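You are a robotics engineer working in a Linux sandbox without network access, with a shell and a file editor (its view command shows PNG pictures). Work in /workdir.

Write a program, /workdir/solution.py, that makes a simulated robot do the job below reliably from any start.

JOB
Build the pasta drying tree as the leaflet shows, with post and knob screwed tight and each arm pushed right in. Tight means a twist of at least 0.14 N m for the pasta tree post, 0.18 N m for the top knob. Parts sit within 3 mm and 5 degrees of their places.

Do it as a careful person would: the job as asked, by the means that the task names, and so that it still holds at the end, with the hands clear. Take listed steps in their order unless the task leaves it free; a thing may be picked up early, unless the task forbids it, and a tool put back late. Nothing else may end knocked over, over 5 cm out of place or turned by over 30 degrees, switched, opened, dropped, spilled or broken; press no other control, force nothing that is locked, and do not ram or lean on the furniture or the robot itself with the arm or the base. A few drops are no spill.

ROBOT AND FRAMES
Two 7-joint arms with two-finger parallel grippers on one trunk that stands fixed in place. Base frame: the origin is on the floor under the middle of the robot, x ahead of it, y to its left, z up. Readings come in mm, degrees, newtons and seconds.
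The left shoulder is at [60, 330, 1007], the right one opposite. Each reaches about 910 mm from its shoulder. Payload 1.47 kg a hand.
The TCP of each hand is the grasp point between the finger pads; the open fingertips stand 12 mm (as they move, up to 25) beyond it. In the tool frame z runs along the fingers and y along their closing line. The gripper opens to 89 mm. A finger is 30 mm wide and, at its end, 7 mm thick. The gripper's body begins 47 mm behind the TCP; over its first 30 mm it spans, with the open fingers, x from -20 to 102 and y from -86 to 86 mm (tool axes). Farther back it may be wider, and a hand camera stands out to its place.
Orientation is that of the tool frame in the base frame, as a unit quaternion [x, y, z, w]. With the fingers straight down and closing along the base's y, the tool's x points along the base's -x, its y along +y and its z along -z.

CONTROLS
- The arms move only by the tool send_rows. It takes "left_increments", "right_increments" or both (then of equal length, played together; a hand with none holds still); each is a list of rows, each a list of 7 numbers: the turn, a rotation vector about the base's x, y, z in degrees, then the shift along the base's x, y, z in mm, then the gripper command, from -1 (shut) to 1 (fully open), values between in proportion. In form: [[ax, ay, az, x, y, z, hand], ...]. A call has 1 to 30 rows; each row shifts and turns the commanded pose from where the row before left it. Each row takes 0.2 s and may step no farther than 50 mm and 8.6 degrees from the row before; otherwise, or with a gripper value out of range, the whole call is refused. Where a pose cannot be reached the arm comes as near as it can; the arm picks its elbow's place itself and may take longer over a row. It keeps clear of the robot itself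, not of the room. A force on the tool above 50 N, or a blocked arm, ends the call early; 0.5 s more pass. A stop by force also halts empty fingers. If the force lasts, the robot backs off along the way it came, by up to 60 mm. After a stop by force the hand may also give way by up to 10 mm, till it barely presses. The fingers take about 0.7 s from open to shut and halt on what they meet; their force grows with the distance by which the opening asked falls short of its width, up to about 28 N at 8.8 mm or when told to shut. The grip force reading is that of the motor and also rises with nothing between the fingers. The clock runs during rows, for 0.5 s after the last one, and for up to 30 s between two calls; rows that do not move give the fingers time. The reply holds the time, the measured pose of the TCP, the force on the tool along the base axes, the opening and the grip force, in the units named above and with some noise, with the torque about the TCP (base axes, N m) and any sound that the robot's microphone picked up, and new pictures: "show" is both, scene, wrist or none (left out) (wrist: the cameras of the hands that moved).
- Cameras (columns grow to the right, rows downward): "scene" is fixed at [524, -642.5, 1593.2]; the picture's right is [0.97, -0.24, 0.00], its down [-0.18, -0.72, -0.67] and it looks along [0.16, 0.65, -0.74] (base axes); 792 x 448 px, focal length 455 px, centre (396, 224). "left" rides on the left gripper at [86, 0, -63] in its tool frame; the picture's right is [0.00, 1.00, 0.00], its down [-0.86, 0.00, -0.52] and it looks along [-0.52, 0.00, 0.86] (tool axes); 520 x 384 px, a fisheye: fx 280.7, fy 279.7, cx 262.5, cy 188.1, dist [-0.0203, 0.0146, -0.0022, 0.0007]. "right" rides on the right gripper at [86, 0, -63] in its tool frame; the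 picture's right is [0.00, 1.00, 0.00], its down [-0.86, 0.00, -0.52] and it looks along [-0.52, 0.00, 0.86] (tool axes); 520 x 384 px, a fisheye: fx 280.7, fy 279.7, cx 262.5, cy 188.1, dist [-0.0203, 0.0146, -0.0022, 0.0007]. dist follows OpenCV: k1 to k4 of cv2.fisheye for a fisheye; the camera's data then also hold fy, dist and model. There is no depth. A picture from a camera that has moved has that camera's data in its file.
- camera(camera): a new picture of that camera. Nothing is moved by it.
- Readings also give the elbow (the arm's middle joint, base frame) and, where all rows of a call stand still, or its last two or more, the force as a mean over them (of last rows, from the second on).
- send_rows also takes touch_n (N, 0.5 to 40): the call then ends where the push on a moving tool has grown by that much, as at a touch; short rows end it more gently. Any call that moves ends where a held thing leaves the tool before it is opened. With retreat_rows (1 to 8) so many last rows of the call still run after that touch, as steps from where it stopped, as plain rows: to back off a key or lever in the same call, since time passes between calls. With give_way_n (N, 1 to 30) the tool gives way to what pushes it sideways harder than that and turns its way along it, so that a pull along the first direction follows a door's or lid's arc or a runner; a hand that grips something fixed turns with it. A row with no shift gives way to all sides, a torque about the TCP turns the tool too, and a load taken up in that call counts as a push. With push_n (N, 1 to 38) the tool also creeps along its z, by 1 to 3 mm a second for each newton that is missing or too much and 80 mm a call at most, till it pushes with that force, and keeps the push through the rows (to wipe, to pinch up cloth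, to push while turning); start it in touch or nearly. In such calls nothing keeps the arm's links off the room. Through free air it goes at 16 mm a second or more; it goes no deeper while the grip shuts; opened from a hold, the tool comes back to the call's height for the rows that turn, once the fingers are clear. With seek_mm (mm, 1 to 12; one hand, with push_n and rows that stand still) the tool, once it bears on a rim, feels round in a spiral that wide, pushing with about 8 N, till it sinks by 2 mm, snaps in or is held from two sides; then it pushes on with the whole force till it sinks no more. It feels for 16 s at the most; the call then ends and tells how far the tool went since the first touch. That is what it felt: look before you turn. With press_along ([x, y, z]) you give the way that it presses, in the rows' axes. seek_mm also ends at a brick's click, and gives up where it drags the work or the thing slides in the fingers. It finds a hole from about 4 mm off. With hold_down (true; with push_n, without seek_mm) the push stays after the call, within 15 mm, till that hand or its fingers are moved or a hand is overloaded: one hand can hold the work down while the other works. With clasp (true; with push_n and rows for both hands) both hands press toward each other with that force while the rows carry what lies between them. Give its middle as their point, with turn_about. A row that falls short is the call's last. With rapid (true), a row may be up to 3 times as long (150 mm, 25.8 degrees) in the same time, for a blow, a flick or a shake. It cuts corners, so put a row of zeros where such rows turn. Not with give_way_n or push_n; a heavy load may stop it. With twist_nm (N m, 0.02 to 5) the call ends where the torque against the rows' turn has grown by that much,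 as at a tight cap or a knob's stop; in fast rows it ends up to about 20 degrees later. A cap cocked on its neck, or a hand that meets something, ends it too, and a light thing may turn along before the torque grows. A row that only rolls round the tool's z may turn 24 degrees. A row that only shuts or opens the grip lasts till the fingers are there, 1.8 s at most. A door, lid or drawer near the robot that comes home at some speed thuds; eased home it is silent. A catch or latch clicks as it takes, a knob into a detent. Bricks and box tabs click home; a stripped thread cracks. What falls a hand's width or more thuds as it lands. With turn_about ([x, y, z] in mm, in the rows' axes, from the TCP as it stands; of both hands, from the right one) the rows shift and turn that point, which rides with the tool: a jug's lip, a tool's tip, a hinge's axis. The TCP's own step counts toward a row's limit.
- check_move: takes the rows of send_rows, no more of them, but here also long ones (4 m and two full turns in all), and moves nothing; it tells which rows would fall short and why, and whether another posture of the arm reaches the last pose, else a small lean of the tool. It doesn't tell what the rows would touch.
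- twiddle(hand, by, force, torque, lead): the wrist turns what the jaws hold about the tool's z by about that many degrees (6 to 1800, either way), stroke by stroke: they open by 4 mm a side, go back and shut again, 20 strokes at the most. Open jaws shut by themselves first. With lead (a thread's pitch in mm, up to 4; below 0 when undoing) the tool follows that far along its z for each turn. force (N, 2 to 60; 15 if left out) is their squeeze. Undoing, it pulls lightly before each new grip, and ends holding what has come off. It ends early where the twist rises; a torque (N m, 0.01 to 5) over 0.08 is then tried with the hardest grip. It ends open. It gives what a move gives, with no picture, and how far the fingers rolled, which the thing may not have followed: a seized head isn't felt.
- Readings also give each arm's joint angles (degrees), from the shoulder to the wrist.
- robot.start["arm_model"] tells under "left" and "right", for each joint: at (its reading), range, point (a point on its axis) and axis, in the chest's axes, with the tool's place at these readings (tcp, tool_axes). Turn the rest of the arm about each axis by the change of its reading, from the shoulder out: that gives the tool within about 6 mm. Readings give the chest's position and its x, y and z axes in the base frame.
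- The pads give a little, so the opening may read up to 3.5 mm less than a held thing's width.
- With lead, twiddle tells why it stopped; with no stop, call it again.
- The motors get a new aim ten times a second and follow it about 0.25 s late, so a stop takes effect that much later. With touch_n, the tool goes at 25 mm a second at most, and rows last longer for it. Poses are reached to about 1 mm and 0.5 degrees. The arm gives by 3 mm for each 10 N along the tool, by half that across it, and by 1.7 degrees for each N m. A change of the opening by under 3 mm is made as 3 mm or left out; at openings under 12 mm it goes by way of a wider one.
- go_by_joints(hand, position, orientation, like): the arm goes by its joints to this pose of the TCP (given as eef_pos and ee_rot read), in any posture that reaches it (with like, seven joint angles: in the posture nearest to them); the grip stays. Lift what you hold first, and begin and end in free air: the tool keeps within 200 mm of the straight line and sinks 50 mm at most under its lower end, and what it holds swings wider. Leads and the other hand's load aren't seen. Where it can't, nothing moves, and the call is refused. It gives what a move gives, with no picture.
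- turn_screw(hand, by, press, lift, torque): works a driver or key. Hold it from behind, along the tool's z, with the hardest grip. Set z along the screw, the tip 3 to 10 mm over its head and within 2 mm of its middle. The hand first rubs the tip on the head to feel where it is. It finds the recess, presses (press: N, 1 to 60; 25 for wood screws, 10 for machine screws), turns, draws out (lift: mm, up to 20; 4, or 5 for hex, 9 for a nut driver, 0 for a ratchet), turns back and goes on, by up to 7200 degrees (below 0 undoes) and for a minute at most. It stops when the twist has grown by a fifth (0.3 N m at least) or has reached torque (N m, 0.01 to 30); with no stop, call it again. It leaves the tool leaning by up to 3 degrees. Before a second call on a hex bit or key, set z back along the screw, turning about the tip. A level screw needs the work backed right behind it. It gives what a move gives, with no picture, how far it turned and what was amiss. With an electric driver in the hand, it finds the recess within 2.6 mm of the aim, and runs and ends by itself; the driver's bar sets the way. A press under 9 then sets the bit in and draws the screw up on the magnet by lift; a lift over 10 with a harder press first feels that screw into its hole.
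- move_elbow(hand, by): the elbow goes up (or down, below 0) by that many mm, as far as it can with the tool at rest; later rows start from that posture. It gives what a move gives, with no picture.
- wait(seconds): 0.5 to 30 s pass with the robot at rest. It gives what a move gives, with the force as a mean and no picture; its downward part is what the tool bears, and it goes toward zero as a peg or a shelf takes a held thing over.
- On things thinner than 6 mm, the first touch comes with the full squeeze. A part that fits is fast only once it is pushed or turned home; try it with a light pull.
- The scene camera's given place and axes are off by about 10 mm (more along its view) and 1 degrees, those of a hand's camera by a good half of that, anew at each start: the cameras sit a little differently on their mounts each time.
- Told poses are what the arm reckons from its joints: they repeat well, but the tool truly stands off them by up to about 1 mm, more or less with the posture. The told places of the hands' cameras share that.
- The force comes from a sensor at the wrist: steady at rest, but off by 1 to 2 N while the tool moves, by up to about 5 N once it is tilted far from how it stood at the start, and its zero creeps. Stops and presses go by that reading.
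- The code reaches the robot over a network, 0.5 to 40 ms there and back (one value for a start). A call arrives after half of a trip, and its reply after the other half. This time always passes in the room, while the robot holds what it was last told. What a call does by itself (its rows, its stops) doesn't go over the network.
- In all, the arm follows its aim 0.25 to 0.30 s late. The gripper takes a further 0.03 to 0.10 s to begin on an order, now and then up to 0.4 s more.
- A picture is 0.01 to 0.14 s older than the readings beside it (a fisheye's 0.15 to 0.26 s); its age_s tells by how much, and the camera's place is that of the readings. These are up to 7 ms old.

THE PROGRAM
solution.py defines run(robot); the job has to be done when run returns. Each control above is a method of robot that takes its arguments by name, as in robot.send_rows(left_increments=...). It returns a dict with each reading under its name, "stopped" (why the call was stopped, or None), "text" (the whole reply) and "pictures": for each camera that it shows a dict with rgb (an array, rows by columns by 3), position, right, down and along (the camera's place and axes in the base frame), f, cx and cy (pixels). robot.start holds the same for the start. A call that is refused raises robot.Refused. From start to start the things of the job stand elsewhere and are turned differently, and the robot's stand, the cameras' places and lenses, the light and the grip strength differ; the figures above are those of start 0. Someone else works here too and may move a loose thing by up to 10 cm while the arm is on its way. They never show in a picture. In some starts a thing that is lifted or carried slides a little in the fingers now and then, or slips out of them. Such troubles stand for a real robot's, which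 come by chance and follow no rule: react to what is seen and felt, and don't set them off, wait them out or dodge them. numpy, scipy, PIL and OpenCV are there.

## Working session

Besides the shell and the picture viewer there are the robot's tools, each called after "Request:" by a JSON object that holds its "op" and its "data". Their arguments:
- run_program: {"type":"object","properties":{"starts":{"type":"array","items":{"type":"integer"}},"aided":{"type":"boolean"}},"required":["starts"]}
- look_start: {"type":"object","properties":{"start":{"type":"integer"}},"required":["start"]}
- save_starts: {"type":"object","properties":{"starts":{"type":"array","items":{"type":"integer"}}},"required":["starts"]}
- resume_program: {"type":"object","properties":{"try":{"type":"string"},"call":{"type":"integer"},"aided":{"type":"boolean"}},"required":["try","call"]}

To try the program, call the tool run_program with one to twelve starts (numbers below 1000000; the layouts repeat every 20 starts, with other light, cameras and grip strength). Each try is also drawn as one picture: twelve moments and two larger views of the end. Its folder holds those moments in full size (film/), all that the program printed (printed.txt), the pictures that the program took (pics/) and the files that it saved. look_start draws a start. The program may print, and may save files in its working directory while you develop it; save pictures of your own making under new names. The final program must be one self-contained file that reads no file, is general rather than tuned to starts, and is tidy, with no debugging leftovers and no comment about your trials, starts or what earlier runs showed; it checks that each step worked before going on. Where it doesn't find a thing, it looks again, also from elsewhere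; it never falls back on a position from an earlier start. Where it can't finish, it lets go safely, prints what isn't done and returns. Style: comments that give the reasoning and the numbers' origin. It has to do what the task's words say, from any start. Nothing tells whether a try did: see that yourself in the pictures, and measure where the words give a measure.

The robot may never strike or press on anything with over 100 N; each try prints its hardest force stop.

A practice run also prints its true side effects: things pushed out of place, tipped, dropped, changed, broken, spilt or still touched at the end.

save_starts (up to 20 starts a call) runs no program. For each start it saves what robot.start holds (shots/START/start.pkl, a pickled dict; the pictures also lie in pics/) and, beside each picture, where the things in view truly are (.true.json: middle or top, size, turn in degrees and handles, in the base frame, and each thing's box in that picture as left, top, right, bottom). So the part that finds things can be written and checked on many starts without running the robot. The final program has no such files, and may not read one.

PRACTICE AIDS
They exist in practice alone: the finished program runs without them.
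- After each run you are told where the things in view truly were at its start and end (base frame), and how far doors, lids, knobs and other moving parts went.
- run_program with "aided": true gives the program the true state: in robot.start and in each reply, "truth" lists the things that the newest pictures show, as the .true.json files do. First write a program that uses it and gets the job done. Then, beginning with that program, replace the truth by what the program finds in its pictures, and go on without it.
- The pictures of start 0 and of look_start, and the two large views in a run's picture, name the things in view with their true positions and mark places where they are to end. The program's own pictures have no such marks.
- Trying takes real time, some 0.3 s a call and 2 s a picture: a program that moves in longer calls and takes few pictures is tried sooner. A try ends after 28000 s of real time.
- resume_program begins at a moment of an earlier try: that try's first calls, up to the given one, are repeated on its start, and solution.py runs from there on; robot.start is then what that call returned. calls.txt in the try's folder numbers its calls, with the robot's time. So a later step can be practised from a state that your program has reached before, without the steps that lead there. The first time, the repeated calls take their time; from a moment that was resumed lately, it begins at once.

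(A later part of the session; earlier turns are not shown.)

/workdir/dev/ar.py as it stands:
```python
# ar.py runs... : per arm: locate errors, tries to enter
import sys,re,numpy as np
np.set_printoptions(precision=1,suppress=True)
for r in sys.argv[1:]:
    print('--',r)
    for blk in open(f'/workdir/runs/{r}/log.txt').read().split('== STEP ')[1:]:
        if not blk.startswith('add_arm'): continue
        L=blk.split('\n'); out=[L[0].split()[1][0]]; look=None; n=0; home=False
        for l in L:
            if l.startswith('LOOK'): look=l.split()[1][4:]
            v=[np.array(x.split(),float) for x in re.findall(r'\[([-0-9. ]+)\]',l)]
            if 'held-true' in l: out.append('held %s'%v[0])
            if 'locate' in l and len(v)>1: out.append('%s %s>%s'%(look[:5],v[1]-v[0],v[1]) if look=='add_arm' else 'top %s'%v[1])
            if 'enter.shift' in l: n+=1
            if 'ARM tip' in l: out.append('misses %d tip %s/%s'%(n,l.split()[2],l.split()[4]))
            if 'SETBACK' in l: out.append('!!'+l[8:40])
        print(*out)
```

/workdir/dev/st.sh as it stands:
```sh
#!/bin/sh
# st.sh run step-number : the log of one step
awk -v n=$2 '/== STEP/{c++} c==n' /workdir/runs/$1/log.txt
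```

```bash
cd /workdir && dev/st.sh 034_start9 2 | cut -c1-200; dev/st.sh 034_start9 3 | cut -c1-170 | head -150
```

```text
== STEP set_post call 42 t 54.10
   rise.move l t56 [ 675.6   83.3 1085. ] az-21.7 F [ 0.9  1.  -0.4] Tz-0.13 g88.7 J -16 10 40 107 -17 19 12 
   park.move l t58 [ 540.5  420.5 1085.7] az0.2 F [1.  1.2 0.1] Tz-0.09 g88.7 J -34 -21 18 128 21 42 -26 
   posture [-34 -21  18 128  21  42 -26] [-15 -19   2 129  11  40 -19] [ 539.8  420.3 1084.7] dt 1.20 None
   look_round.move l t62 [ 620.1  373.6 1071.2] az-0.0 F [0.6 1.1 0.1] Tz-0.06 g88.7 J -14 0 9 108 3 50 -6 
LOOK 011_look_round t64 call 49
   TRUE foot [716  64 761] y-102 t0;
   find post 1 [0.4]
   find long arm 6 [1.5 1.1 1.5 1.  1.1 0.8]
   pick.move l t68 [707.6 240.9 829. ] az0.2 F [ 0.6 -0.1  0.1] Tz0.01 g48.4 J 0 44 12 75 -9 60 13 
LOOK 012_take t69 call 52
   refit post s 0.70 moved [-1.6 -0.6  0. ] err [-1.3 -0.3  0. ]
   take.move l t70 [705.4 241.  829.3] az0.2 F [0. 0. 0.] Tz0.00 g48.4 J 0 44 12 76 -9 60 13 
   take.move l t71 [706.  240.2 829.4] az0.2 F [ 0.3  0.  -0.3] Tz0.00 g48.4 J 0 44 12 76 -9 59 13 
   take.move l t72 [706.  240.1 828. ] az0.2 F [0.2 0.1 0.1] Tz0.01 g48.4 J 0 44 12 75 -9 60 13 
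   take.move l t73 [705.5 240.9 829.8] az0.2 F [0.1 0.1 0. ] Tz0.01 g48.4 J 0 44 12 76 -9 59 13 
   take.feel l t75 [705.5 241.  774.4] az0.2 F [-0.1  0.3 -0.2] Tz0.01 g48.4 J 0 48 11 78 -10 53 13 
   take.move l t76 [705.6 240.7 774.2] az0.2 F [ 0.1 -0.4  0. ] Tz0.00 g48.4 J 0 49 11 77 -10 54 13 
   take.move l t77 [705.6 240.5 774. ] az0.2 F [ 0.2 -0.1 -0.1] Tz0.01 g48.4 J 0 49 11 78 -10 53 13 
LOOK 013_take t78 call 61
   refit post s 1.00 moved [1. 0. 0.] err [-0.2 -0.3  0. ]
   take.shut_on l t80 [705.5 240.5 774.1] az0.2 F [-0.7  0.3  1.5] Tz0.02 g25.6 J 0 49 11 78 -10 53 13 
   take.move l t81 [705.2 241.  828.5] az0.3 F [ 0.1 -0.1 -1.2] Tz0.00 g25.6 J 0 44 11 76 -9 60 13 
   pick.move l t84 [ 705.3  241.1 1000.1] az0.3 F [ 0.6  1.1 -1.2] Tz-0.06 g25.6 J -2 19 13 94 -11 44 15 
   posture [ -2  19  13  94 -11  44  15] [ 17  37 -36 117 -19 -55  30] [739.9 400.4 999.8] dt 2.70 None
   set_post.move l t90 [643.2  93.5 928.5] az-22.0 F [ 0.7  1.9 -2.5] Tz-0.26 g25.6 J 44 31 -26 132 -6 -51 16 
LOOK 014_set_post t91 call 68
   held-true [-0.   0.4  0.1] ztop [828.0, 1082.0] tilt 20 yaw -109.00
   TRUE foot [716  64 761] y-102 t0; post [660  86 955] y-109 t20;
   locate True by [0.3 0. ] 0.0 err [ 0.4 -0.2] False s 1.00
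   set_post.move l t93 [709.2  67.1 895.6] az-22.4 F [ 1.   2.2 -3.6] Tz-0.33 g25.6 J 39 60 -23 105 4 -71 19 
   set_post.move l t94 [709.   66.3 896.1] az-22.0 F [ 0.8  2.2 -3.6] Tz-0.33 g25.6 J 40 60 -23 105 6 -71 18 
   set_post.move l t95 [708.5  67.3 896.1] az-21.9 F [ 0.9  2.3 -3.5] Tz-0.34 g25.6 J 39 60 -23 105 5 -71 19 
   set_post.move l t96 [709.1  66.5 894.8] az-22.4 F [ 1.   2.3 -3.6] Tz-0.34 g25.6 J 39 60 -23 104 5 -71 18 
   lower.feel l t97 [709.1  66.7 879.1] az-22.4 F [ 0.7  2.2 -3.2] Tz-0.32 g25.6 J 39 63 -23 103 5 -72 18 
   lower.feel l t98 [709.   66.9 878.1] az-22.4 F [ 0.9  2.3 -3.6] Tz-0.35 g25.6 J 39 63 -23 103 5 -72 18 STOP stopped in row 3 (left hand): the force on the tool changed 
   lower.stir l t101 [709.7  66.8 876.4] az-22.4 F [ 0.2  2.2 -3.4] Tz-0.32 g25.6 J 39 63 -22 102 5 -72 18 
   lower.feel l t102 [708.7  67.6 872. ] az-22.3 F [-1.4  4.  -1.1] Tz-0.30 g25.6 J 38 64 -22 102 6 -73 18 STOP stopped in row 5 (left hand): the force on the tool changed 
   set_post.open l t103 [709.4  66.5 872.1] az-22.3 F [ 0.9  2.3 -2.8] Tz-0.33 g60.5 J 39 64 -22 102 6 -72 18 
   set_post.move l t105 [643.5  93.5 927.5] az-22.1 F [ 0.7  1.9 -2. ] Tz-0.25 g60.5 J 44 31 -26 132 -7 -51 17 
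   park.move l t107 [ 740.   398.8 1002.1] az-0.3 F [ 1.   3.3 -2.4] Tz-0.47 g60.5 J 17 36 -35 118 -18 -55 29 
   posture [ 17  36 -35 118 -18 -55  29] [-15 -19   2 129  11  40 -19] [ 540.1  419.2 1085. ] dt 2.60 None
   inspect.move l t112 [ 562.5  126.8 1065.1] az-22.3 F [ 0.8  1.1 -0.7] Tz-0.13 g60.5 J 0 -13 22 131 12 21 -9 
LOOK 015_inspect t113 call 83
   TRUE foot [716  64 761] y-103 t0; post [716  64 903] y-109 t0;
   locate True by [0.2 0.5] 0.0 err [0.6 0.3] False s 0.93
   height post 903.02 true 903.00 hub yaw err
== STEP screw post call 83 t 113.50
   rise.move l t114 [ 562.9  127.6 1084.7] az-22.4 F [ 0.7  0.6 -0.7] Tz-0.08 g60.5 J 0 -14 21 129 12 24 -9 
   park.move l t116 [ 539.1  419.2 1084.8] az-0.3 F [0.8 1.1 0. ] Tz-0.09 g60.5 J -15 -20 2 129 11 40 -20 
   turn_till_stiff.move l t119 [ 651.4   91.2 1048.5] az-21.8 F [ 0.3  0.6 -0.3] Tz-0.04 g40.3 J 0 11 22 102 -7 38 4 
LOOK 016_turn_till_stiff t122 call 89
   TRUE foot [716  64 761] y-103 t0; post [716  64 903] y-109 t0;
   locate True by [ 0.1 -0.4] 0.0 err [ 0.7 -0.1] False s 0.99
   turn_till_stiff.move l t124 [ 716.4   63.4 1002.7] az-21.8 F [ 0.3  0.5 -0.1] Tz-0.05 g40.3 J 6 27 19 88 -14 36 9 
   turn_till_stiff.move l t126 [ 716.3   64.7 1003.2] az37.9 F [0.8 2.8 0. ] Tz-0.11 g40.3 J 31 40 -2 60 -27 69 75 
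   turn_till_stiff.move l t127 [ 716.9   63.6 1002. ] az37.9 F [ 0.5  3.  -0.1] Tz-0.13 g40.3 J 31 40 -2 60 -27 69 75 
   turn_till_stiff.move l t128 [ 716.7   63.7 1003.3] az37.9 F [ 0.6  2.8 -0.1] Tz-0.13 g40.3 J 31 40 -2 60 -27 69 75 
   stroke.shut_on l t129 [ 716.6   63.9 1003.3] az37.9 F [-0.1  3.3 -0.1] Tz-0.12 g15.7 J 31 40 -2 60 -27 69 75 
   stroke. l t130 [ 716.5   63.9 1003.3] az37.9 F [0.  3.2 3.4] Tz-0.12 g15.7 J 31 40 -2 60 -27 69 75 
   stroke.<genexpr> l t132 [ 716.3   63.6 1003.4] az-1.8 F [-0.4  2.1  3.3] Tz-0.09 g15.7 J 17 27 8 85 -23 41 36 
   stroke.<genexpr> l t135 [ 715.9   63.9 1003.4] az-42.0 F [ 0.9 -0.4  0.4] Tz0.00 g15.7 J -5 30 32 86 -7 38 -18 STOP stopped in row 5 (left hand): the torque grew by th
   stroke. l t135 [ 716.    63.9 1003.4] az-42.1 F [ 1.1 -0.7 -4.9] Tz0.00 g15.7 J -5 30 32 86 -7 39 -18 
   stroke.open l t137 [ 716.3   63.8 1003.6] az-42.1 F [ 0.4 -0.4  0. ] Tz0.00 g30.1 J -5 30 32 86 -7 39 -18 
   turn_till_stiff.move l t139 [ 651.8   91.  1050.1] az-21.6 F [ 0.5  0.4 -0.8] Tz-0.04 g30.1 J 0 10 23 102 -7 37 5 
   rise.move l t140 [ 651.3   90.8 1086. ] az-21.6 F [ 0.5  0.5 -0.3] Tz-0.05 g30.1 J 0 10 23 97 -6 43 4 
   park.move l t143 [ 540.   419.8 1085.4] az-0.2 F [0.9 1.6 0.2] Tz-0.11 g30.1 J -14 -20 1 129 10 40 -19 
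   posture [-14 -20   1 129  10  40 -19] [ 18  37 -36 118 -18 -55  29] [ 740.2  399.4 1000. ] dt 2.60 None
   turn_till_stiff.move l t148 [651.7  90.9 929.8] az-22.3 F [ 0.6  2.  -2. ] Tz-0.25 g50.0 J 44 36 -27 129 -5 -57 17 
LOOK 017_turn_till_stiff t148 call 106
   TRUE foot [716  64 761] y-103 t0; post [716  64 903] y171 t0;
   locate True by [-0.1 -0.2] 0.0 err [ 0.6 -0.3] False s 0.80
   turn_till_stiff.move l t150 [716.9  63.1 885.6] az-22.1 F [ 1.   1.7 -2. ] Tz-0.24 g50.0 J 39 50 -23 110 -3 -53 19 
   turn_till_stiff.move l t152 [716.4  64.4 883.9] az-2.1 F [ 1.   4.3 -2.1] Tz-0.58 g50.0 J 58 55 -31 105 38 -42 7 
   turn_till_stiff.move l t153 [716.9  63.5 885.3] az-2.1 F [ 1.   3.8 -1.7] Tz-0.51 g50.0 J 58 55 -31 105 38 -41 7 
   stroke.shut_on l t154 [717.   64.7 885.6] az-2.0 F [ 1.7  6.1 -1.8] Tz-0.51 g25.2 J 58 55 -31 105 38 -41 7 
   stroke. l t155 [717.   64.7 885.6] az-2.0 F [0.2 6.6 2. ] Tz-0.50 g25.2 J 58 55 -31 105 38 -41 7 
   stroke.<genexpr> l t159 [716.9  64.4 885.7] az-15.5 F [ 1.4  4.2 -2.2] Tz-0.38 g25.2 J 45 51 -25 110 9 -50 16 STOP stopped in row 15 (left hand): the torque grew by th
   stroke. l t160 [716.9  64.4 885.7] az-15.4 F [ 1.7  3.1 -8.2] Tz-0.35 g25.2 J 45 51 -25 110 9 -50 16 
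   stroke.open l t162 [716.7  64.  885.8] az-15.4 F [ 1.   2.6 -2. ] Tz-0.36 g40.0 J 45 51 -25 110 9 -50 16 
   turn_till_stiff.move l t163 [717.8  64.4 887.4] az-21.8 F [ 0.7  2.2 -2. ] Tz-0.29 g40.0 J 39 50 -23 110 -3 -53 19 
   elbow [ 39.7  50.3 -23.8 110.4  -3.2 -53.4  19.8] [ 32.2  48.3 -13.5 110.6  -1.7 -53.2  11. ] [-0.2 -0.4  0.3] time: 164.0 left_eef_pos: [717.6, 64.0, 887.7] left_ee_r
LOOK 018_turn_till_stiff t164 call 118
   TRUE foot [716  64 761] y-102 t0; post [716  64 903] y157 t0;
   locate True by [-0.4  0.3] 0.0 err [ 0.2 -0.1] False s 0.71
   turn_till_stiff.move l t166 [716.   64.5 885.3] az-2.3 F [ 1.1  3.4 -1.9] Tz-0.47 g40.0 J 49 52 -18 104 40 -46 -3 
   turn_till_stiff.move l t167 [716.1  64.  885. ] az-1.8 F [ 1.3  3.4 -1.9] Tz-0.46 g40.0 J 49 52 -19 103 41 -45 -4 
   turn_till_stiff.move l t168 [716.1  64.  885. ] az-2.3 F [ 1.1  3.8 -2. ] Tz-0.52 g40.0 J 49 52 -18 104 40 -46 -3 
   turn_till_stiff.move l t169 [716.4  62.8 885.3] az-1.8 F [ 1.1  3.7 -1.9] Tz-0.51 g40.0 J 49 53 -19 103 41 -46 -4 
   stroke.shut_on l t170 [716.4  64.3 885.2] az-1.8 F [ 1.   5.6 -1.8] Tz-0.49 g25.6 J 49 52 -19 103 41 -46 -4 
   stroke. l t171 [716.4  64.3 885.2] az-1.8 F [0.2 6.7 2. ] Tz-0.51 g25.6 J 49 53 -19 103 41 -46 -4 
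   stroke.<genexpr> l t176 [716.4  64.  885.3] az-14.9 F [ 1.9  3.8 -1.9] Tz-0.36 g25.6 J 38 49 -14 110 12 -51 6 STOP stopped in row 14 (left hand): the torque grew by th
   stroke. l t177 [716.4  64.  885.3] az-15.0 F [ 2.2  2.9 -7.4] Tz-0.33 g25.6 J 38 49 -14 110 12 -51 6 
   stroke.open l t178 [716.4  63.9 885.6] az-14.9 F [ 0.9  2.4 -1.9] Tz-0.34 g40.0 J 38 49 -14 110 12 -51 6 
   turn_till_stiff.move l t180 [651.8  90.1 932.7] az-21.9 F [ 1.1  1.9 -2.1] Tz-0.29 g40.0 J 33 33 -13 129 -2 -57 8 
   park.move l t183 [ 740.1  400.4 1000.1] az-0.3 F [ 1.1  3.9 -2. ] Tz-0.53 g40.0 J 7 33 -23 118 -17 -54 21 
   posture [  7  33 -23 118 -17 -54  21] [-15 -20   2 129  10  40 -19] [ 539.8  419.9 1085.1] dt 2.80 None
   inspect.move l t188 [ 562.6  126.2 1065.6] az-21.9 F [ 0.7  1.1 -0.4] Tz-0.10 g40.3 J 0 -13 22 131 12 21 -8 
LOOK 019_inspect t189 call 133
   TRUE foot [716  64 761] y-102 t0; post [716  64 903] y144 t0;
   locate True by [ 0.6 -0. ] 0.0 err [ 0.8 -0.1] False s 0.86
   height post 902.20 true 903.00 hub yaw err
   rise.move l t190 [ 562.1  127.1 1084.6] az-21.9 F [ 0.6  1.1 -1.1] Tz-0.11 g40.0 J 0 -14 21 129 12 24 -8 
   inspect.move l t191 [ 550.9   54.1 1065.6] az2.8 F [ 0.6  2.1 -0.3] Tz-0.19 g40.0 J -26 -9 58 120 -26 34 54 
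LOOK 020_inspect t193 call 138
   TRUE foot [716  64 761] y-102 t0; post [716  64 903] y144 t0;
   locate True by [-0.1 -0.3] 0.0 err [ 0.7 -0.4] False s 0.82
   height post 901.70 true 903.00 hub yaw err
   rise.move l t194 [ 551.5   54.8 1084.7] az2.8 F [ 0.9  2.4 -0.5] Tz-0.21 g40.0 J -25 -10 57 118 -23 37 51 
   inspect.move l t196 [ 603.4  185.4 1065.8] az-46.9 F [ 0.4 -0.7 -0.7] Tz0.03 g40.0 J 0 -4 7 119 40 39 -64 
LOOK 021_inspect t197 call 142
   TRUE foot [716  64 761] y-102 t0; post [716  64 903] y144 t0;
   locate True by [-0.3  0.6] 0.0 err [0.4 0.1] False s 0.78
   height post 893.59 true 903.00 hub yaw err
SETBACK the post isn't tight and right down
   rise.move l t198 [ 602.9  185.  1084.8] az-46.9 F [ 0.3 -0.8 -0.9] Tz0.04 g40.0 J 0 -5 7 117 38 41 -61 
   park.move l t199 [ 539.5  420.  1084.7] az-0.4 F [ 0.7  1.4 -0.2] Tz-0.10 g40.0 J -18 -20 5 129 13 41 -21 
```

```bash
cd /workdir && for s in 0 4 7 8 12 13; do echo "--- $s post"; dev/st.sh 034_start$s 3 | grep -E "stroke" | grep -B2 -A2 STOP | cut -c1-100 | awk '{print $1,$(NF>0?3:1),$0}' | sed -E 's/^([^ ]+) ([^ ]+) .*(az[-0-9.]+) F (\[[^]]*\]) (Tz[-0-9.]+).*/\1 \3 \4 \5/' | sed 's/stroke.//' | tr '\n' ';' ; echo; echo "--- $s knob"; dev/st.sh 034_start$s 10 | grep -E "stroke" | grep -B2 -A2 STOP | cut -c1-100 | sed -E 's/^ *([^ ]+) .*(az[-0-9.]+) F (\[[^]]*\]) (Tz[-0-9.]+).*/\1 \2 \4/' | sed 's/stroke.//' | tr '\n' ';' ; echo; done
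```

```text
--- 0 post
shut_on az39.0 [-0.3 -0.5 -0.3] Tz0.03; az39.0 [-0.7 -0.3  3.3] Tz0.02;<genexpr> az37.6 [0.1 0.3 0.6] Tz0.00; az37.6 [ 0.1  0.1 -5.1] Tz0.01;open az37.6 [-0.6 -0.4 -0.5] Tz-0.01;shut_on az-0.7 [-0.8  0.4 -0.4] Tz0.25; az-0.7 [-1.8  0.   3.5] Tz0.34;<genexpr> az-7.7 [-0.1  0.1 -0.3] Tz0.08; az-7.6 [ 0.2 -0.9 -6.2] Tz0.17;open az-7.4 [-0.5 -1.5 -0.1] Tz0.25;shut_on az-0.4 [-0.3 -1.1 -0.5] Tz0.29; az-0.5 [-1.8 -0.7  3.8] Tz0.26;<genexpr> az-2.5 [-0.1 -1.3 -0.2] Tz0.28; az-2.4 [ 0.8 -1.3 -6.2] Tz0.23;open az-2.3 [-0.4 -1.3 -0.5] Tz0.23;
--- 0 knob
<genexpr> az-5.0 Tz0.06;<genexpr> az-45.2 Tz0.05;<genexpr> az-84.8 Tz0.03; az-84.8 Tz0.03;open az-84.8 Tz0.01;shut_on az-5.4 Tz0.07; az-5.4 Tz0.06;<genexpr> az-22.5 Tz0.03; az-22.5 Tz0.04;open az-22.4 Tz0.03;shut_on az-5.3 Tz0.01; az-5.3 Tz0.01;<genexpr> az-14.5 Tz-0.12; az-14.5 Tz-0.10;open az-14.5 Tz0.01;
--- 4 post
shut_on az39.5 [-0.6 -0.2  0.1] Tz-0.01; az39.5 [-1.2  0.1  3.8] Tz-0.03;<genexpr> az33.9 [-0.7 -1.   0.7] Tz-0.10; az33.9 [-0.5 -0.4 -4.7] Tz-0.07;open az34.0 [-0.5 -0.2  0.1] Tz-0.01;shut_on az-0.3 [-0.6 -1.4  0.2] Tz0.04; az-0.3 [-2.  -0.8  4.3] Tz0.03;<genexpr> az-4.4 [-1.  -0.8  0.6] Tz-0.14; az-4.5 [ 0.3 -0.8 -5.8] Tz0.03;open az-4.6 [-0.7 -0.4  0.2] Tz0.05;shut_on az-0.3 [-0.7 -0.6  0.2] Tz0.04; az-0.3 [-2.1 -0.2  4.3] Tz0.04;<genexpr> az-0.8 [-0.3 -0.1  0.4] Tz-0.09; az-0.8 [ 0.2 -0.6 -6. ] Tz-0.02;open az-0.7 [-0.7 -0.4  0.3] Tz0.04;
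--- 4 knob
shut_on az34.2 Tz-0.05; az34.2 Tz-0.05;<genexpr> az5.3 Tz-0.10; az5.3 Tz-0.07;open az5.3 Tz-0.04;shut_on az-6.4 Tz-0.03; az-6.4 Tz-0.02;<genexpr> az-23.1 Tz-0.15; az-22.6 Tz-0.09;open az-22.6 Tz-0.03;shut_on az-6.2 Tz-0.05; az-6.2 Tz-0.08;<genexpr> az-12.2 Tz-0.18; az-12.2 Tz-0.16;open az-12.2 Tz-0.04;
--- 7 post
shut_on az87.5 [ 0.2  0.1 -0.2] Tz0.03; az87.5 [ 0.1 -0.1  3.2] Tz0.04;<genexpr> az78.4 [-2.3  0.   1.1] Tz-0.11; az78.4 [-0.5  0.4 -5.6] Tz-0.07;open az78.4 [-0.1  0.  -0.4] Tz0.00;shut_on az-9.1 [0.7 1.7 0.1] Tz-0.01; az-9.2 [0.2 2.8 2.3] Tz-0.03;<genexpr> az-13.1 [0.6 1.6 0.2] Tz-0.03; az-13.1 [ 1.5  0.4 -6. ] Tz-0.01;open az-13.1 [ 0.4 -0.1  0. ] Tz-0.01;shut_on az-9.1 [0.5 0.1 0.6] Tz0.01; az-9.1 [-0.9  0.4  4.2] Tz0.01;<genexpr> az-13.1 [0.2 0.9 0.3] Tz-0.20; az-13.1 [ 1.4  0.2 -5.6] Tz-0.16;open az-13.0 [0.3 0.  0.2] Tz-0.01;
--- 7 knob
shut_on az33.8 Tz0.00; az33.8 Tz-0.01;<genexpr> az30.6 Tz-0.06; az30.5 Tz-0.02;open az30.5 Tz0.00;shut_on az-6.3 Tz-0.02; az-6.3 Tz-0.03;<genexpr> az-34.9 Tz-0.18; az-34.8 Tz-0.15;open az-34.9 Tz-0.02;shut_on az-6.5 Tz0.00; az-6.5 Tz0.02;<genexpr> az-11.1 Tz-0.04; az-11.0 Tz-0.02;open az-11.0 Tz-0.02;
--- 8 post
<genexpr> az-0.7 [-2.1  0.8  3.2] Tz0.03;<genexpr> az-40.8 [-1.7  0.5  2.7] Tz0.05;<genexpr> az-80.4 [-0.5 -0.3 -0.3] Tz-0.07; az-80.4 [ 0.  -0.5 -5.8] Tz-0.07;open az-80.4 [-0.3 -0.2 -0.5] Tz-0.01;shut_on az-0.4 [ 0.3  1.7 -0.1] Tz0.10; az-0.4 [-2.2  3.   4.9] Tz0.01;<genexpr> az-6.4 [0.7 1.2 0.2] Tz-0.11; az-6.3 [ 0.4  0.5 -6.7] Tz0.03;open az-6.2 [ 0.3 -0.1 -0.2] Tz0.02;shut_on az-0.4 [ 0.  -0.6 -0.3] Tz0.00; az-0.3 [-1.2 -0.1  4.2] Tz-0.01;<genexpr> az-1.5 [ 0.8 -0.1  0. ] Tz-0.12; az-1.4 [ 0.7 -0.4 -7. ] Tz-0.03;open az-1.3 [ 0.1 -0.2 -0.2] Tz0.03;
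--- 8 knob
shut_on az33.6 Tz0.00; az33.6 Tz0.00;<genexpr> az28.0 Tz-0.01; az28.0 Tz0.05;open az28.0 Tz0.00;shut_on az-6.1 Tz0.03; az-6.1 Tz-0.01;<genexpr> az-11.9 Tz-0.16; az-11.9 Tz-0.10;open az-11.9 Tz0.01;shut_on az-6.0 Tz0.00; az-6.0 Tz-0.02;<genexpr> az-10.0 Tz-0.16; az-9.9 Tz-0.15;open az-9.9 Tz-0.01;
--- 12 post
<genexpr> az43.3 [-0.7  0.5  3.2] Tz0.03;<genexpr> az3.2 [-1.  -0.2  3.6] Tz0.03;<genexpr> az-27.5 [-0.1  0.   0.5] Tz-0.17; az-27.4 [ 0.6  0.2 -4.9] Tz-0.14;open az-27.4 [ 0.3 -0.2 -0.2] Tz0.02;shut_on az-11.0 [-1.  -1.3 -0.1] Tz0.05; az-11.0 [-1.8 -0.2  3.7] Tz0.00;<genexpr> az-12.1 [-0.6 -0.7  0.4] Tz-0.16; az-12.1 [ 0.6 -0.7 -4.8] Tz-0.14;open az-12.1 [-0.1 -0.1 -0.2] Tz0.03;shut_on az-10.6 [0.  0.8 0.2] Tz0.04; az-10.7 [-2.5  2.6  2.7] Tz0.03;<genexpr> az-11.2 [-0.3  1.2  0.4] Tz-0.09; az-11.2 [ 1.2  0.1 -5. ] Tz-0.04;open az-11.1 [ 0.2 -0.3 -0.1] Tz0.05;
--- 12 knob
shut_on az31.6 Tz-0.02; az31.5 Tz-0.03;<genexpr> az29.5 Tz-0.10; az29.5 Tz-0.05;open az29.5 Tz-0.01;shut_on az-8.9 Tz0.00; az-8.9 Tz-0.02;<genexpr> az-32.9 Tz0.03; az-32.9 Tz0.02;open az-32.9 Tz0.00;shut_on az-8.8 Tz0.00; az-8.8 Tz0.00;<genexpr> az-13.8 Tz-0.14; az-13.7 Tz-0.11;open az-13.7 Tz-0.01;
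--- 13 post
shut_on az40.9 [-2.7  2.8  1.2] Tz0.02; az40.9 [-4.   3.8  4.6] Tz-0.01;<genexpr> az3.9 [-0.3  0.   0.4] Tz-0.04; az3.9 [ 0.1 -0.4 -4. ] Tz-0.04;open az3.9 [-0.4 -0.2  0. ] Tz0.00;shut_on az0.0 [-0.5 -1.1 -0.4] Tz0.15; az0.2 [-1.9 -0.7  3.7] Tz0.16;<genexpr> az-4.2 [-0.6 -1.5 -0.4] Tz0.16; az-4.2 [ 0.6 -1.8 -6.6] Tz0.18;open az-4.2 [-0.3 -1.  -0.5] Tz0.14;shut_on az0.3 [-0.4 -1.3 -0.2] Tz0.11; az0.3 [-1.7 -0.8  3.8] Tz0.10;<genexpr> az-0.9 [-0.5 -1.4  0.1] Tz0.02; az-0.9 [ 0.5 -1.4 -6.1] Tz0.03;open az-0.8 [-0.3 -1.1 -0.4] Tz0.16;
--- 13 knob
shut_on az37.0 Tz0.03; az37.1 Tz0.08;<genexpr> az26.9 Tz-0.14; az26.9 Tz-0.10;open az26.9 Tz-0.01;shut_on az-3.2 Tz-0.04; az-3.2 Tz-0.08;<genexpr> az-11.0 Tz-0.19; az-11.0 Tz-0.17;open az-11.0 Tz-0.02;shut_on az-3.1 Tz-0.05; az-3.1 Tz-0.05;<genexpr> az-14.3 Tz-0.19; az-14.2 Tz-0.16;open az-14.2 Tz-0.02;
```

```bash
cd /workdir && dev/st.sh 034_start10 2 | grep -v take.move | cut -c1-190; dev/st.sh 034_start10 3 | cut -c1-170 | head -50
```

```text
== STEP set_post call 41 t 50.40
   rise.move l t52 [ 615.    82.7 1085.2] az-23.9 F [0.2 0.  0. ] Tz-0.03 g88.8 J 59 23 -54 81 -142 -43 153 
   park.move l t54 [ 540.5  419.8 1085.4] az-0.3 F [ 0.1 -0.3  0.2] Tz0.00 g88.8 J 47 15 -79 92 -145 -58 140 
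   posture [  47   15  -79   92 -145  -58  140] [-15 -19   2 129  11  40 -19] [ 540.4  419.9 1084.7] dt 4.50 None
   look_round.move l t60 [ 570.6  363.2 1070.3] az-0.3 F [0.2 0.2 0. ] Tz-0.03 g88.8 J -14 -10 9 118 4 49 -7 
LOOK 011_look_round t61 call 48
   TRUE foot [667  53 761] y169 t0;
   find post 1 [0.4]
   find long arm 6 [0.8 0.8 0.4 0.7 0.5 0.6]
   pick.move l t65 [652.8 259.5 828.7] az-0.1 F [ 0.1  0.3 -0.1] Tz0.01 g48.1 J -5 33 14 94 -10 53 13 
LOOK 012_take t67 call 52
   refit post s 0.78 moved [-0.7 -0.5  0. ] err [-1.2 -0.4  0. ]
   take.feel l t73 [651.9 259.9 774. ] az-0.6 F [-0.2 -0.1  0.2] Tz0.01 g48.1 J -4 38 13 96 -11 46 13 
LOOK 013_take t77 call 62
   refit post s 0.74 moved [-1.4 -0.3  0. ] err [-2.5 -0.7  0. ]
   take.shut_on l t79 [652.3 259.  773. ] az-0.6 F [-0.7  0.3  1.4] Tz-0.01 g25.7 J -4 39 13 96 -11 46 13 
   pick.move l t83 [ 650.9  258.8 1000.3] az-0.7 F [ 0.1  0.3 -0.8] Tz-0.03 g25.7 J -6 8 14 109 -7 40 11 
   posture [ -6   8  14 109  -7  40  11] [ 18  37 -37 118 -18 -55  30] [ 739.9  399.9 1000. ] dt 2.60 None
   set_post.move l t89 [595.8  85.1 932.2] az-24.8 F [ 0.4  0.3 -1. ] Tz-0.10 g25.7 J 49 26 -28 140 -6 -55 15 
LOOK 014_set_post t90 call 69
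   held-true [-1.4 -0.4 -2.4] ztop [832.0, 1086.0] tilt 20 yaw -111.00
   TRUE foot [667  53 761] y169 t0; post [612  79 959] y-111 t20;
   locate True by [-0.5 -0.5] 0.0 err [-0.9 -0.8] False s 0.96
   set_post.move l t92 [659.9  55.1 899. ] az-24.7 F [ 0.5  0.6 -0.8] Tz-0.14 g25.7 J 43 55 -23 115 5 -77 17 
   lower.feel l t93 [659.9  55.4 882.1] az-24.7 F [ 0.4  0.2 -1.2] Tz-0.07 g25.7 J 42 58 -22 113 5 -78 17 
   lower.feel l t95 [660.5  55.3 871.8] az-24.7 F [-0.2  0.4 -0.2] Tz-0.06 g25.7 J 42 60 -21 112 6 -78 17 STOP stopped in row 8 (left hand): the force on the tool changed 
SETBACK the post didn't go on
   park.move l t98 [ 739.9  399.8 1000.1] az0.1 F [ 0.2 -0.2 -0.7] Tz0.00 g25.7 J 18 37 -37 117 -18 -56 30 
   posture [ 18  37 -37 117 -18 -56  30] [-15 -19   2 129  11  40 -19] [ 539.6  419.2 1085.4] dt 2.70 None
   put_back.move l t105 [652.6 259.5 827. ] az-0.3 F [ 0.  -0.2 -0.5] Tz0.01 g25.7 J -5 33 14 94 -10 52 13 
   put_back.move l t106 [652.2 259.2 828. ] az-0.8 F [-0.2  0.2 -0.7] Tz0.01 g25.7 J -6 33 15 94 -10 52 12 
   put_back.move l t107 [652.2 259.2 827.9] az-0.3 F [-0.2  0.1 -0.4] Tz0.01 g25.7 J -5 33 14 95 -10 52 13 
   put_back.move l t108 [653.1 259.2 828.7] az-0.8 F [-0.2  0.2 -0.3] Tz0.01 g25.7 J -5 34 15 94 -10 53 12 
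   put_back.feel l t111 [653.5 258.9 773.2] az-0.8 F [0.4 0.1 0.2] Tz0.01 g25.7 J -4 39 13 95 -11 46 13 STOP stopped in row 12 (left hand): the force on the tool changed
   put_back.open l t112 [653.4 258.9 773.2] az-0.8 F [ 0.   0.  -0.1] Tz0.01 g41.6 J -4 39 13 95 -11 46 13 
   put_back.move l t115 [651.5 258.6 999.3] az-0.3 F [-0.1  0.3  0. ] Tz-0.02 g41.3 J -6 8 14 109 -7 40 12 
   rise.move l t116 [ 651.1  258.9 1086.6] az-0.3 F [ 0.1 -0.1  0.2] Tz-0.01 g41.6 J -6 6 14 98 -5 54 10 
   park.move l t118 [ 539.9  419.5 1083.8] az0.0 F [-0.1  0.2  0.3] Tz-0.03 g41.6 J -12 -20 0 129 10 40 -18 
== STEP set_post call 83 t 118.50
   inspect.move l t120 [ 515.5  120.3 1066.1] az-24.7 F [0.  0.1 0.1] Tz-0.05 g41.6 J 3 -21 20 138 18 23 -13 
LOOK 015_inspect t122 call 87
   TRUE foot [677 116 761] y170 t0;
   locate False by [0. 0.] 0.0 err [ -17.9 -206.8] False s 0.02
SETBACK the tree isn't where it was
   rise.move l t123 [ 515.9  121.7 1085.2] az-24.7 F [0.1 0.  0.2] Tz-0.03 g41.6 J 3 -22 20 135 17 26 -13 
   park.move l t125 [ 539.3  420.7 1084.7] az-0.2 F [-0.3  0.2  0.2] Tz-0.03 g41.6 J -12 -19 0 129 9 40 -18 
   find_tree.move r t128 [ 560.     0.3 1114.3] az-0.1 F [ 0.  -0.1 -0.2] Tz0.00 g88.8 J -6 7 49 96 -30 58 53 
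LOOK 016_find_tree t129 call 92
   TRUE foot [677 116 761] y170 t0;
   locate True by [2.7 1.2] 0.0 err [-0.3  0.6] False s 0.89
```

```bash
cd /workdir && for s in 0 4 7 8 9 10 11 12 13 14 15 16; do echo "$s: $(dev/st.sh 034_start$s 2 | grep -E 'find post|refit post|held-true|lower.feel' | sed -E 's/ +/ /g; s/refit post //; s/moved \[[^]]*\]//; s/ztop.*//; s/lower.feel l t[0-9]+ \[[-0-9. ]+ ([0-9.]+) ?\].*/z\1/' | tr '\n' ';')"; done; python dev/ar.py 034_start0 034_start4 034_start11 034_start14 034_start15 | cut -c1-200
```

```text
0:  find post 1 [1.2]; s 0.78  err [-1.3 0.1 0. ]; s 0.99  err [0.4 0.1 0. ]; held-true [0.7 0.2 0.2] ; z878.; z872.2;
4:  find post 1 [0.3]; s 0.79  err [-0.8 0.2 0. ]; s 1.00  err [0.4 0.1 0. ]; held-true [ 0.4 -0.7 0.4] ; z878.7; z871.9;
7:  find post 1 [0.1]; s 0.77  err [-1.1 0.1 0. ]; s 1.00  err [0.6 0.2 0. ]; held-true [-0. 0.1 0.3] ; z878.7; z872.;
8:  find post 1 [1.1]; s 0.63  err [-0.7 0.1 0. ]; s 0.86  err [0.5 0.3 0. ]; held-true [0.6 0.1 1.8] ; z879.8; z873.;
9:  find post 1 [0.4]; s 0.70  err [-1.3 -0.3 0. ]; s 1.00  err [-0.2 -0.3 0. ]; held-true [-0. 0.4 0.1] ; z879.1; z878.1; z872.;
10:  find post 1 [0.4]; s 0.78  err [-1.2 -0.4 0. ]; s 0.74  err [-2.5 -0.7 0. ]; held-true [-1.4 -0.4 -2.4] ; z882.1; z871.8;
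11:  find post 1 [1.8]; s 0.78  err [-1.3 -0.7 0. ]; s 1.00  err [-0. -0.7 0. ]; held-true [-0.2 -0.4 -0.6] ; z878.5; z878.; z871.5;
12:  find post 1 [0.9]; s 0.77  err [-0.9 0.7 0. ]; s 1.00  err [0.5 0.6 0. ]; held-true [ 0.3 -0.1 -0.3] ; z879.5; z871.5;
13:  find post 1 [0.4]; s 0.80  err [-0.6 0.6 0. ]; s 0.75  err [-1.8 0.8 0. ]; held-true [-0.9 0.1 -1.7] ; z881.9; z872.;
14:  find post 1 [2.6]; s 0.74  err [-2.9 -0.3 0. ]; s 0.93  err [-1.2 -0.3 0. ]; held-true [-1.5 0.1 -0.7] ; z878.9; z877.6; z870.2;
15:  find post 1 [1.3]; s 0.81  err [-1.7 -0.1 0. ]; s 0.78  err [-2.5 0.1 0. ]; held-true [-0.4 0.4 -2.2] ; z881.; z871.8;
16:  find post 1 [2.3]; s 0.80  err [-1.6 -1.1 0. ]; s 0.90  err [ 0.1 -1. 0. ]; held-true [ 0.3 -0.1 0.5] ; z878.7; z872.1;
-- 034_start0
l top [-0.2 -0.6] misses 0 tip None/206.53 held [ 0.3 -0.1  0.6] add_a [-0.2 -0.6]>[ 0.6 -1.6] !!a long arm didn't go in
l top [-0.1 -1.1] misses 0 tip None/205.54 held [ 1.  -0.4  1. ] add_a [-0.1 -1. ]>[ 0.7 -2.2] !!a long arm didn't go in
l top [-0.  -0.8] misses 0 tip None/205.54 held [ 0.6 -0.4  0.8] add_a [-0.1 -0.7]>[ 0.5 -1.7] top [-0.3 -0.7] misses 1 tip 10.71/11.00
l held [ 0.9 -0.2  0.4] add_a [-0.2 -0.7]>[-0.8 -1.8] !!a long arm didn't go in
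l top [ 0.  -0.2] misses 0 tip None/12.04 held [ 0.7 -0.3 -0.1] add_a [ 0.  -0.3]>[-1.1 -1.6] !!a long arm didn't go in
l top [ 0.2 -0.7] misses 0 tip None/11.23 held [-0.   0.5  0.5] add_a [ 0.3 -0.6]>[-1.1 -1.6] top [ 0.1 -0.6] misses 0 tip 11.45/11.47
l held [ 0.2 -1.2  0.5] add_a [ 0.  -0.7]>[ 0.4 -2.3] !!a long arm didn't go in
l top [ 0.9 -1.1] misses 0 tip None/11.23 held [-0.3 -2.6  0.1] add_a [ 0.9 -1.1]>[ 1.1 -2. ] top [ 1. -1.] misses 0 tip 9.86/10.69
l held [-0.5 -0.7 -0.2] add_a [ 1. -1.]>[ 0.7 -0.7] top [ 1.1 -0.8] misses 3 tip 10.86/10.48
l held [ 0.2 -1.  -0.4] add_a [ 1.1 -0.8]>[ 1.  -1.1] top [ 1.4 -0.9] misses 6 tip 10.81/11.00
l held [ 1.  -0.2 -0.4] add_a [ 1.4 -0.9]>[ 1.2 -0.5] top [ 1.3 -1.1] misses 0 tip 11.44/11.04
r top [ 0.2 -0.2] misses 0 tip None/193.59 held [-0.1 -0.2 -0.1] add_a [ 0.3 -0.3]>[0.9 0.2] top [ 0.5 -0.1] misses 0 tip None/10.53 !!a short arm isn't seen to be rig
r top [ 0.2 -0.2] misses 0 tip 11.42/10.53 top [ 0.3 -0.1] misses 0 tip 11.25/10.51
r held [ 0.   0.8 -0.2] add_a [ 0.3 -0.1]>[ 0.7 -0.8] top [ 0.6 -0.5] misses 0 tip 10.37/10.60
r held [ 0.  -0.2 -0.2] add_a [ 0.5 -0.5]>[ 0.8 -0.7] top [ 0.6 -0.3] misses 0 tip 10.75/11.53
r held [-0.9  0.3  0.4] add_a [ 0.6 -0.3]>[ 1.  -0.2] top [ 1.1 -0.2] misses 0 tip 10.55/11.53
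-- 034_start4
l top [-0.6  0.2] misses 0 tip None/230.59 held [-0.8 -0.1  0.1] add_a [-0.7  0.2]>[ 0.  -0.6] top [-0.3  0.1] misses 3 tip 9.22/11.00
l held [0.  0.6 0.4] add_a [-0.3  0.1]>[-0.5  0.1] top [-0.1  0.6] misses 0 tip 8.64/10.82
l held [0.5 0.7 0.5] add_a [-0.1  0.6]>[ 0.4 -0.4] !!a long arm didn't go in
l top [-0.3 -0.5] misses 0 tip None/11.00 held [0.4 0.8 0.1] add_a [-0.3 -0.5]>[ 0.4 -0.5] top [-0.1 -0.1] misses 0 tip 11.12/11.17
l held [-0.6 -0.4  0.5] add_a [-0.1 -0.1]>[-0.2  0.2] top [-0.2  0.6] misses 0 tip 10.21/10.68
l held [-0.6  1.   0.5] add_a [-0.2  0.6]>[ 0.1 -0.2] top [-0.   0.2] misses 0 tip 10.78/11.68
l held [-0.3 -0.3  0.3] add_a [0.  0.3]>[-0.1  0.2] top [-0.   0.3] misses 0 tip 10.81/11.00
r top [0.2 0.1] misses 0 tip None/200.87 held [ 0.9  0.2 -0.1] add_a [0.2 0.1]>[0.3 0.1] top [ 0.1 -0.1] misses 0 tip 10.66/11.53
r held [ 0.2 -0.2  0. ] add_a [ 0.  -0.1]>[0.8 0.4] top [ 1.6 -0.4] misses 0 tip 10.26/11.51
r held [0.  0.4 0.7] add_a [ 1.6 -0.4]>[1.5 0.5] top [1.4 0.6] misses 2 tip 9.07/13.51
r held [0.  0.  1.9] add_a [1.4 0.6]>[1.5 0.2] top [1.5 0.3] misses 4 tip 11.02/10.50
-- 034_start11
l top [ 0.  -0.2] misses 0 tip None/176.27 held [-0.3 -0.   0.5] add_a [ 0.  -0.2]>[ 0.5 -0.6] !!a long arm didn't go in
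l top [-0.1 -1.1] misses 0 tip None/176.40 held [-0.1 -0.   0.3] add_a [ 0.  -1.2]>[ 0.5 -1.5] top [ 0.2 -1. ] misses 0 tip 10.29/11.00
l held [ 0.2  0.2 -0.3] add_a [ 0.2 -1.1]>[-0.8 -2. ] top [ 0.2 -0.9] misses 0 tip 11.00/10.82
l held [ 0.5  0.8 -0.1] add_a [ 0.2 -0.8]>[-0.6 -1.6] top [ 0.1 -1.3] misses 0 tip 9.59/11.33
l held [-1.  -1.1 -0.3] add_a [ 0.1 -1.3]>[ 0.2 -0.6] top [ 0.3 -1.6] misses 0 tip 10.01/11.07
l held [-0.3  0.   0.6] add_a [ 0.3 -1.6]>[-0.2 -1.9] top [-0.2 -1.3] misses 0 tip 10.23/11.17
l held [-0.8  0.1 -0.2] add_a [-0.1 -1.3]>[ 0.1 -1.2] top [ 0.2 -0.4] misses 0 tip 10.77/11.00
r top [-0.6  0.6] misses 0 tip None/233.74 held [ 0.2 -0.4 -0.6] add_a [-0.6  0.6]>[-0.1 -0.1] top [-0.6  0.2] misses 0 tip None/11.50 !!a short arm isn't seen to be rig
r top [-0.6  0.4] misses 0 tip None/11.50 held [-0.7  0.3  0.1] add_a [-0.6  0.3]>[-0.3 -0.2] !!a short arm didn't go in
r top [-0.4  0.5] misses 0 tip 9.85/12.33 top [-0.5  0.4] misses 0 tip 22.34/11.35 !!a short arm isn't seen to be rig
r top [-0.5  0.3] misses 0 tip 26.16/11.35 top [-0.6  0.3] misses 0 tip None/11.35 !!a short arm isn't seen to be rig
r top [-0.4  0.3] misses 0 tip None/11.35 held [ 0.1 -0.1  0.4] add_a [-0.4  0.4]>[-0.3 -0. ] !!a short arm didn't go in
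r top [-1.3 -0.3] misses 0 tip 9.85/11.29 top [-1.1 -0.2] misses 0 tip 21.26/11.29 !!a short arm isn't seen to be rig
-- 034_start14
l top [-2.3 -0.3] misses 0 tip None/185.14 held [-1.9  0.4 -0.6] add_a [-2.2 -0.3]>[-1.4  1.6] top [-2.  -0.5] misses 3 tip 8.22/11.00
l held [-1.7  0.7 -0.8] add_a [-2.  -0.6]>[-3.6 -0.8] top [-1.8  0.3] misses 1 tip 11.78/10.48
l held [-0.1  1.8 -0.1] add_a [-1.9  0.3]>[-0.8 -0.4] top [-2.  -0.5] misses 2 tip 9.98/11.17
l held [-1.4 -2.1 -0.4] add_a [-2.  -0.5]>[-1.2 -0.9] top [-1.5  0.1] misses 0 tip 10.66/11.17
l held [-0.8  1.3  0.3] add_a [-1.5  0.2]>[-1.3 -0.2] top [-1.8 -0.7] misses 0 tip 10.51/11.68
l held [-2.7  0.1  0.7] add_a [-1.8 -0.8]>[-1.5 -0.4] top [-1.4 -0. ] misses 0 tip 11.25/11.00
r top [-0.5 -0.7] misses 0 tip None/230.78 held [-0.5 -0.1  0.1] add_a [-0.5 -0.6]>[-1.   0.1] !!a short arm didn't go in
r top [-0.3 -0.2] misses 0 tip None/228.74 held [-0.3 -0.2  0.2] add_a [-0.3 -0.2]>[-0.8  0.8] !!a short arm didn't go in
r top [-0.6  0.2] misses 0 tip None/229.74 held [-0.2  0.1 -0.4] add_a [-0.6  0.2]>[-0.8  0.8] top [-0.4  0.4] misses 0 tip None/11.51 !!a short arm isn't seen to be rig
r top [-0.4  0.2] misses 0 tip None/11.51 held [-0.3  0.1  0.3] add_a [-0.4  0.2]>[-0.9  1. ] !!a short arm didn't go in
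r top [-0.7 -0.5] misses 0 tip 9.59/11.81 top [-0.6 -0.3] misses 0 tip 26.23/11.58 !!a short arm isn't seen to be rig
r top [-0.9 -0.4] misses 0 tip 26.69/11.58 top [-0.8 -0.7] misses 0 tip 26.84/11.58 !!a short arm isn't seen to be rig
-- 034_start15
l top [ 0.3 -0.9] misses 0 tip None/155.92 held [-0.8  0.1  0.1] add_a [ 0.3 -1. ]>[ 0.6 -0.6] top [ 0.3 -0.9] misses 0 tip 10.38/11.00
l held [-0.7  0.8 -0.2] add_a [ 0.3 -0.9]>[ 0.1 -1. ] top [ 0.5 -0.5] misses 0 tip 10.31/11.33
l held [0.5 0.5 0.6] add_a [ 0.5 -0.4]>[ 0.9 -1.4] top [ 0.7 -0.8] misses 0 tip 9.76/10.68
l held [-0.9 -1.2 -0.1] add_a [ 0.7 -0.8]>[ 0.2 -0.9] !!a long arm didn't go in
l top [ 0.7 -0.4] misses 0 tip None/11.17 held [-1.2 -0.5 -0.1] add_a [ 0.8 -0.4]>[ 0.3 -0.9] top [ 0.6 -0.7] misses 0 tip 10.20/11.55
l held [-0.9  2.   0.1] add_a [ 0.6 -0.6]>[ 0.9 -1.2] top [ 0.9 -1.2] misses 0 tip 10.67/10.82
l held [-1.4 -0.3  0.7] add_a [ 0.9 -1.2]>[ 0.9 -1. ] top [ 0.6 -0.5] misses 0 tip 10.65/11.02
r top [ 0.5 -0.6] misses 0 tip None/252.19 held [-0.8 -0.6  0.1] add_a [ 0.5 -0.6]>[ 0.3 -0.6] top [ 0.5 -0.7] misses 0 tip None/10.53 !!a short arm isn't seen to be rig
r top [ 0.4 -0.6] misses 0 tip None/10.53 held [-0.2 -1.5 -0.6] add_a [ 0.4 -0.6]>[ 0.6 -0.6] !!a short arm didn't go in
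r top [-0.1 -0.7] misses 0 tip 9.53/11.58 top [-0.1 -0.9] misses 0 tip 25.49/11.58 !!a short arm isn't seen to be rig
r top [-0.2 -1. ] misses 0 tip 25.32/11.58 top [-0.1 -0.9] misses 0 tip 25.10/11.35 !!a short arm isn't seen to be rig
r top [-0.1 -0.7] misses 0 tip 18.70/11.35 top [-0.1 -1. ] misses 0 tip 24.95/11.58 !!a short arm isn't seen to be rig
r top [-0.3 -0.9] misses 0 tip 24.66/11.58 top [-0.1 -0.9] misses 0 tip 24.52/11.35 !!a short arm isn't seen to be rig
```

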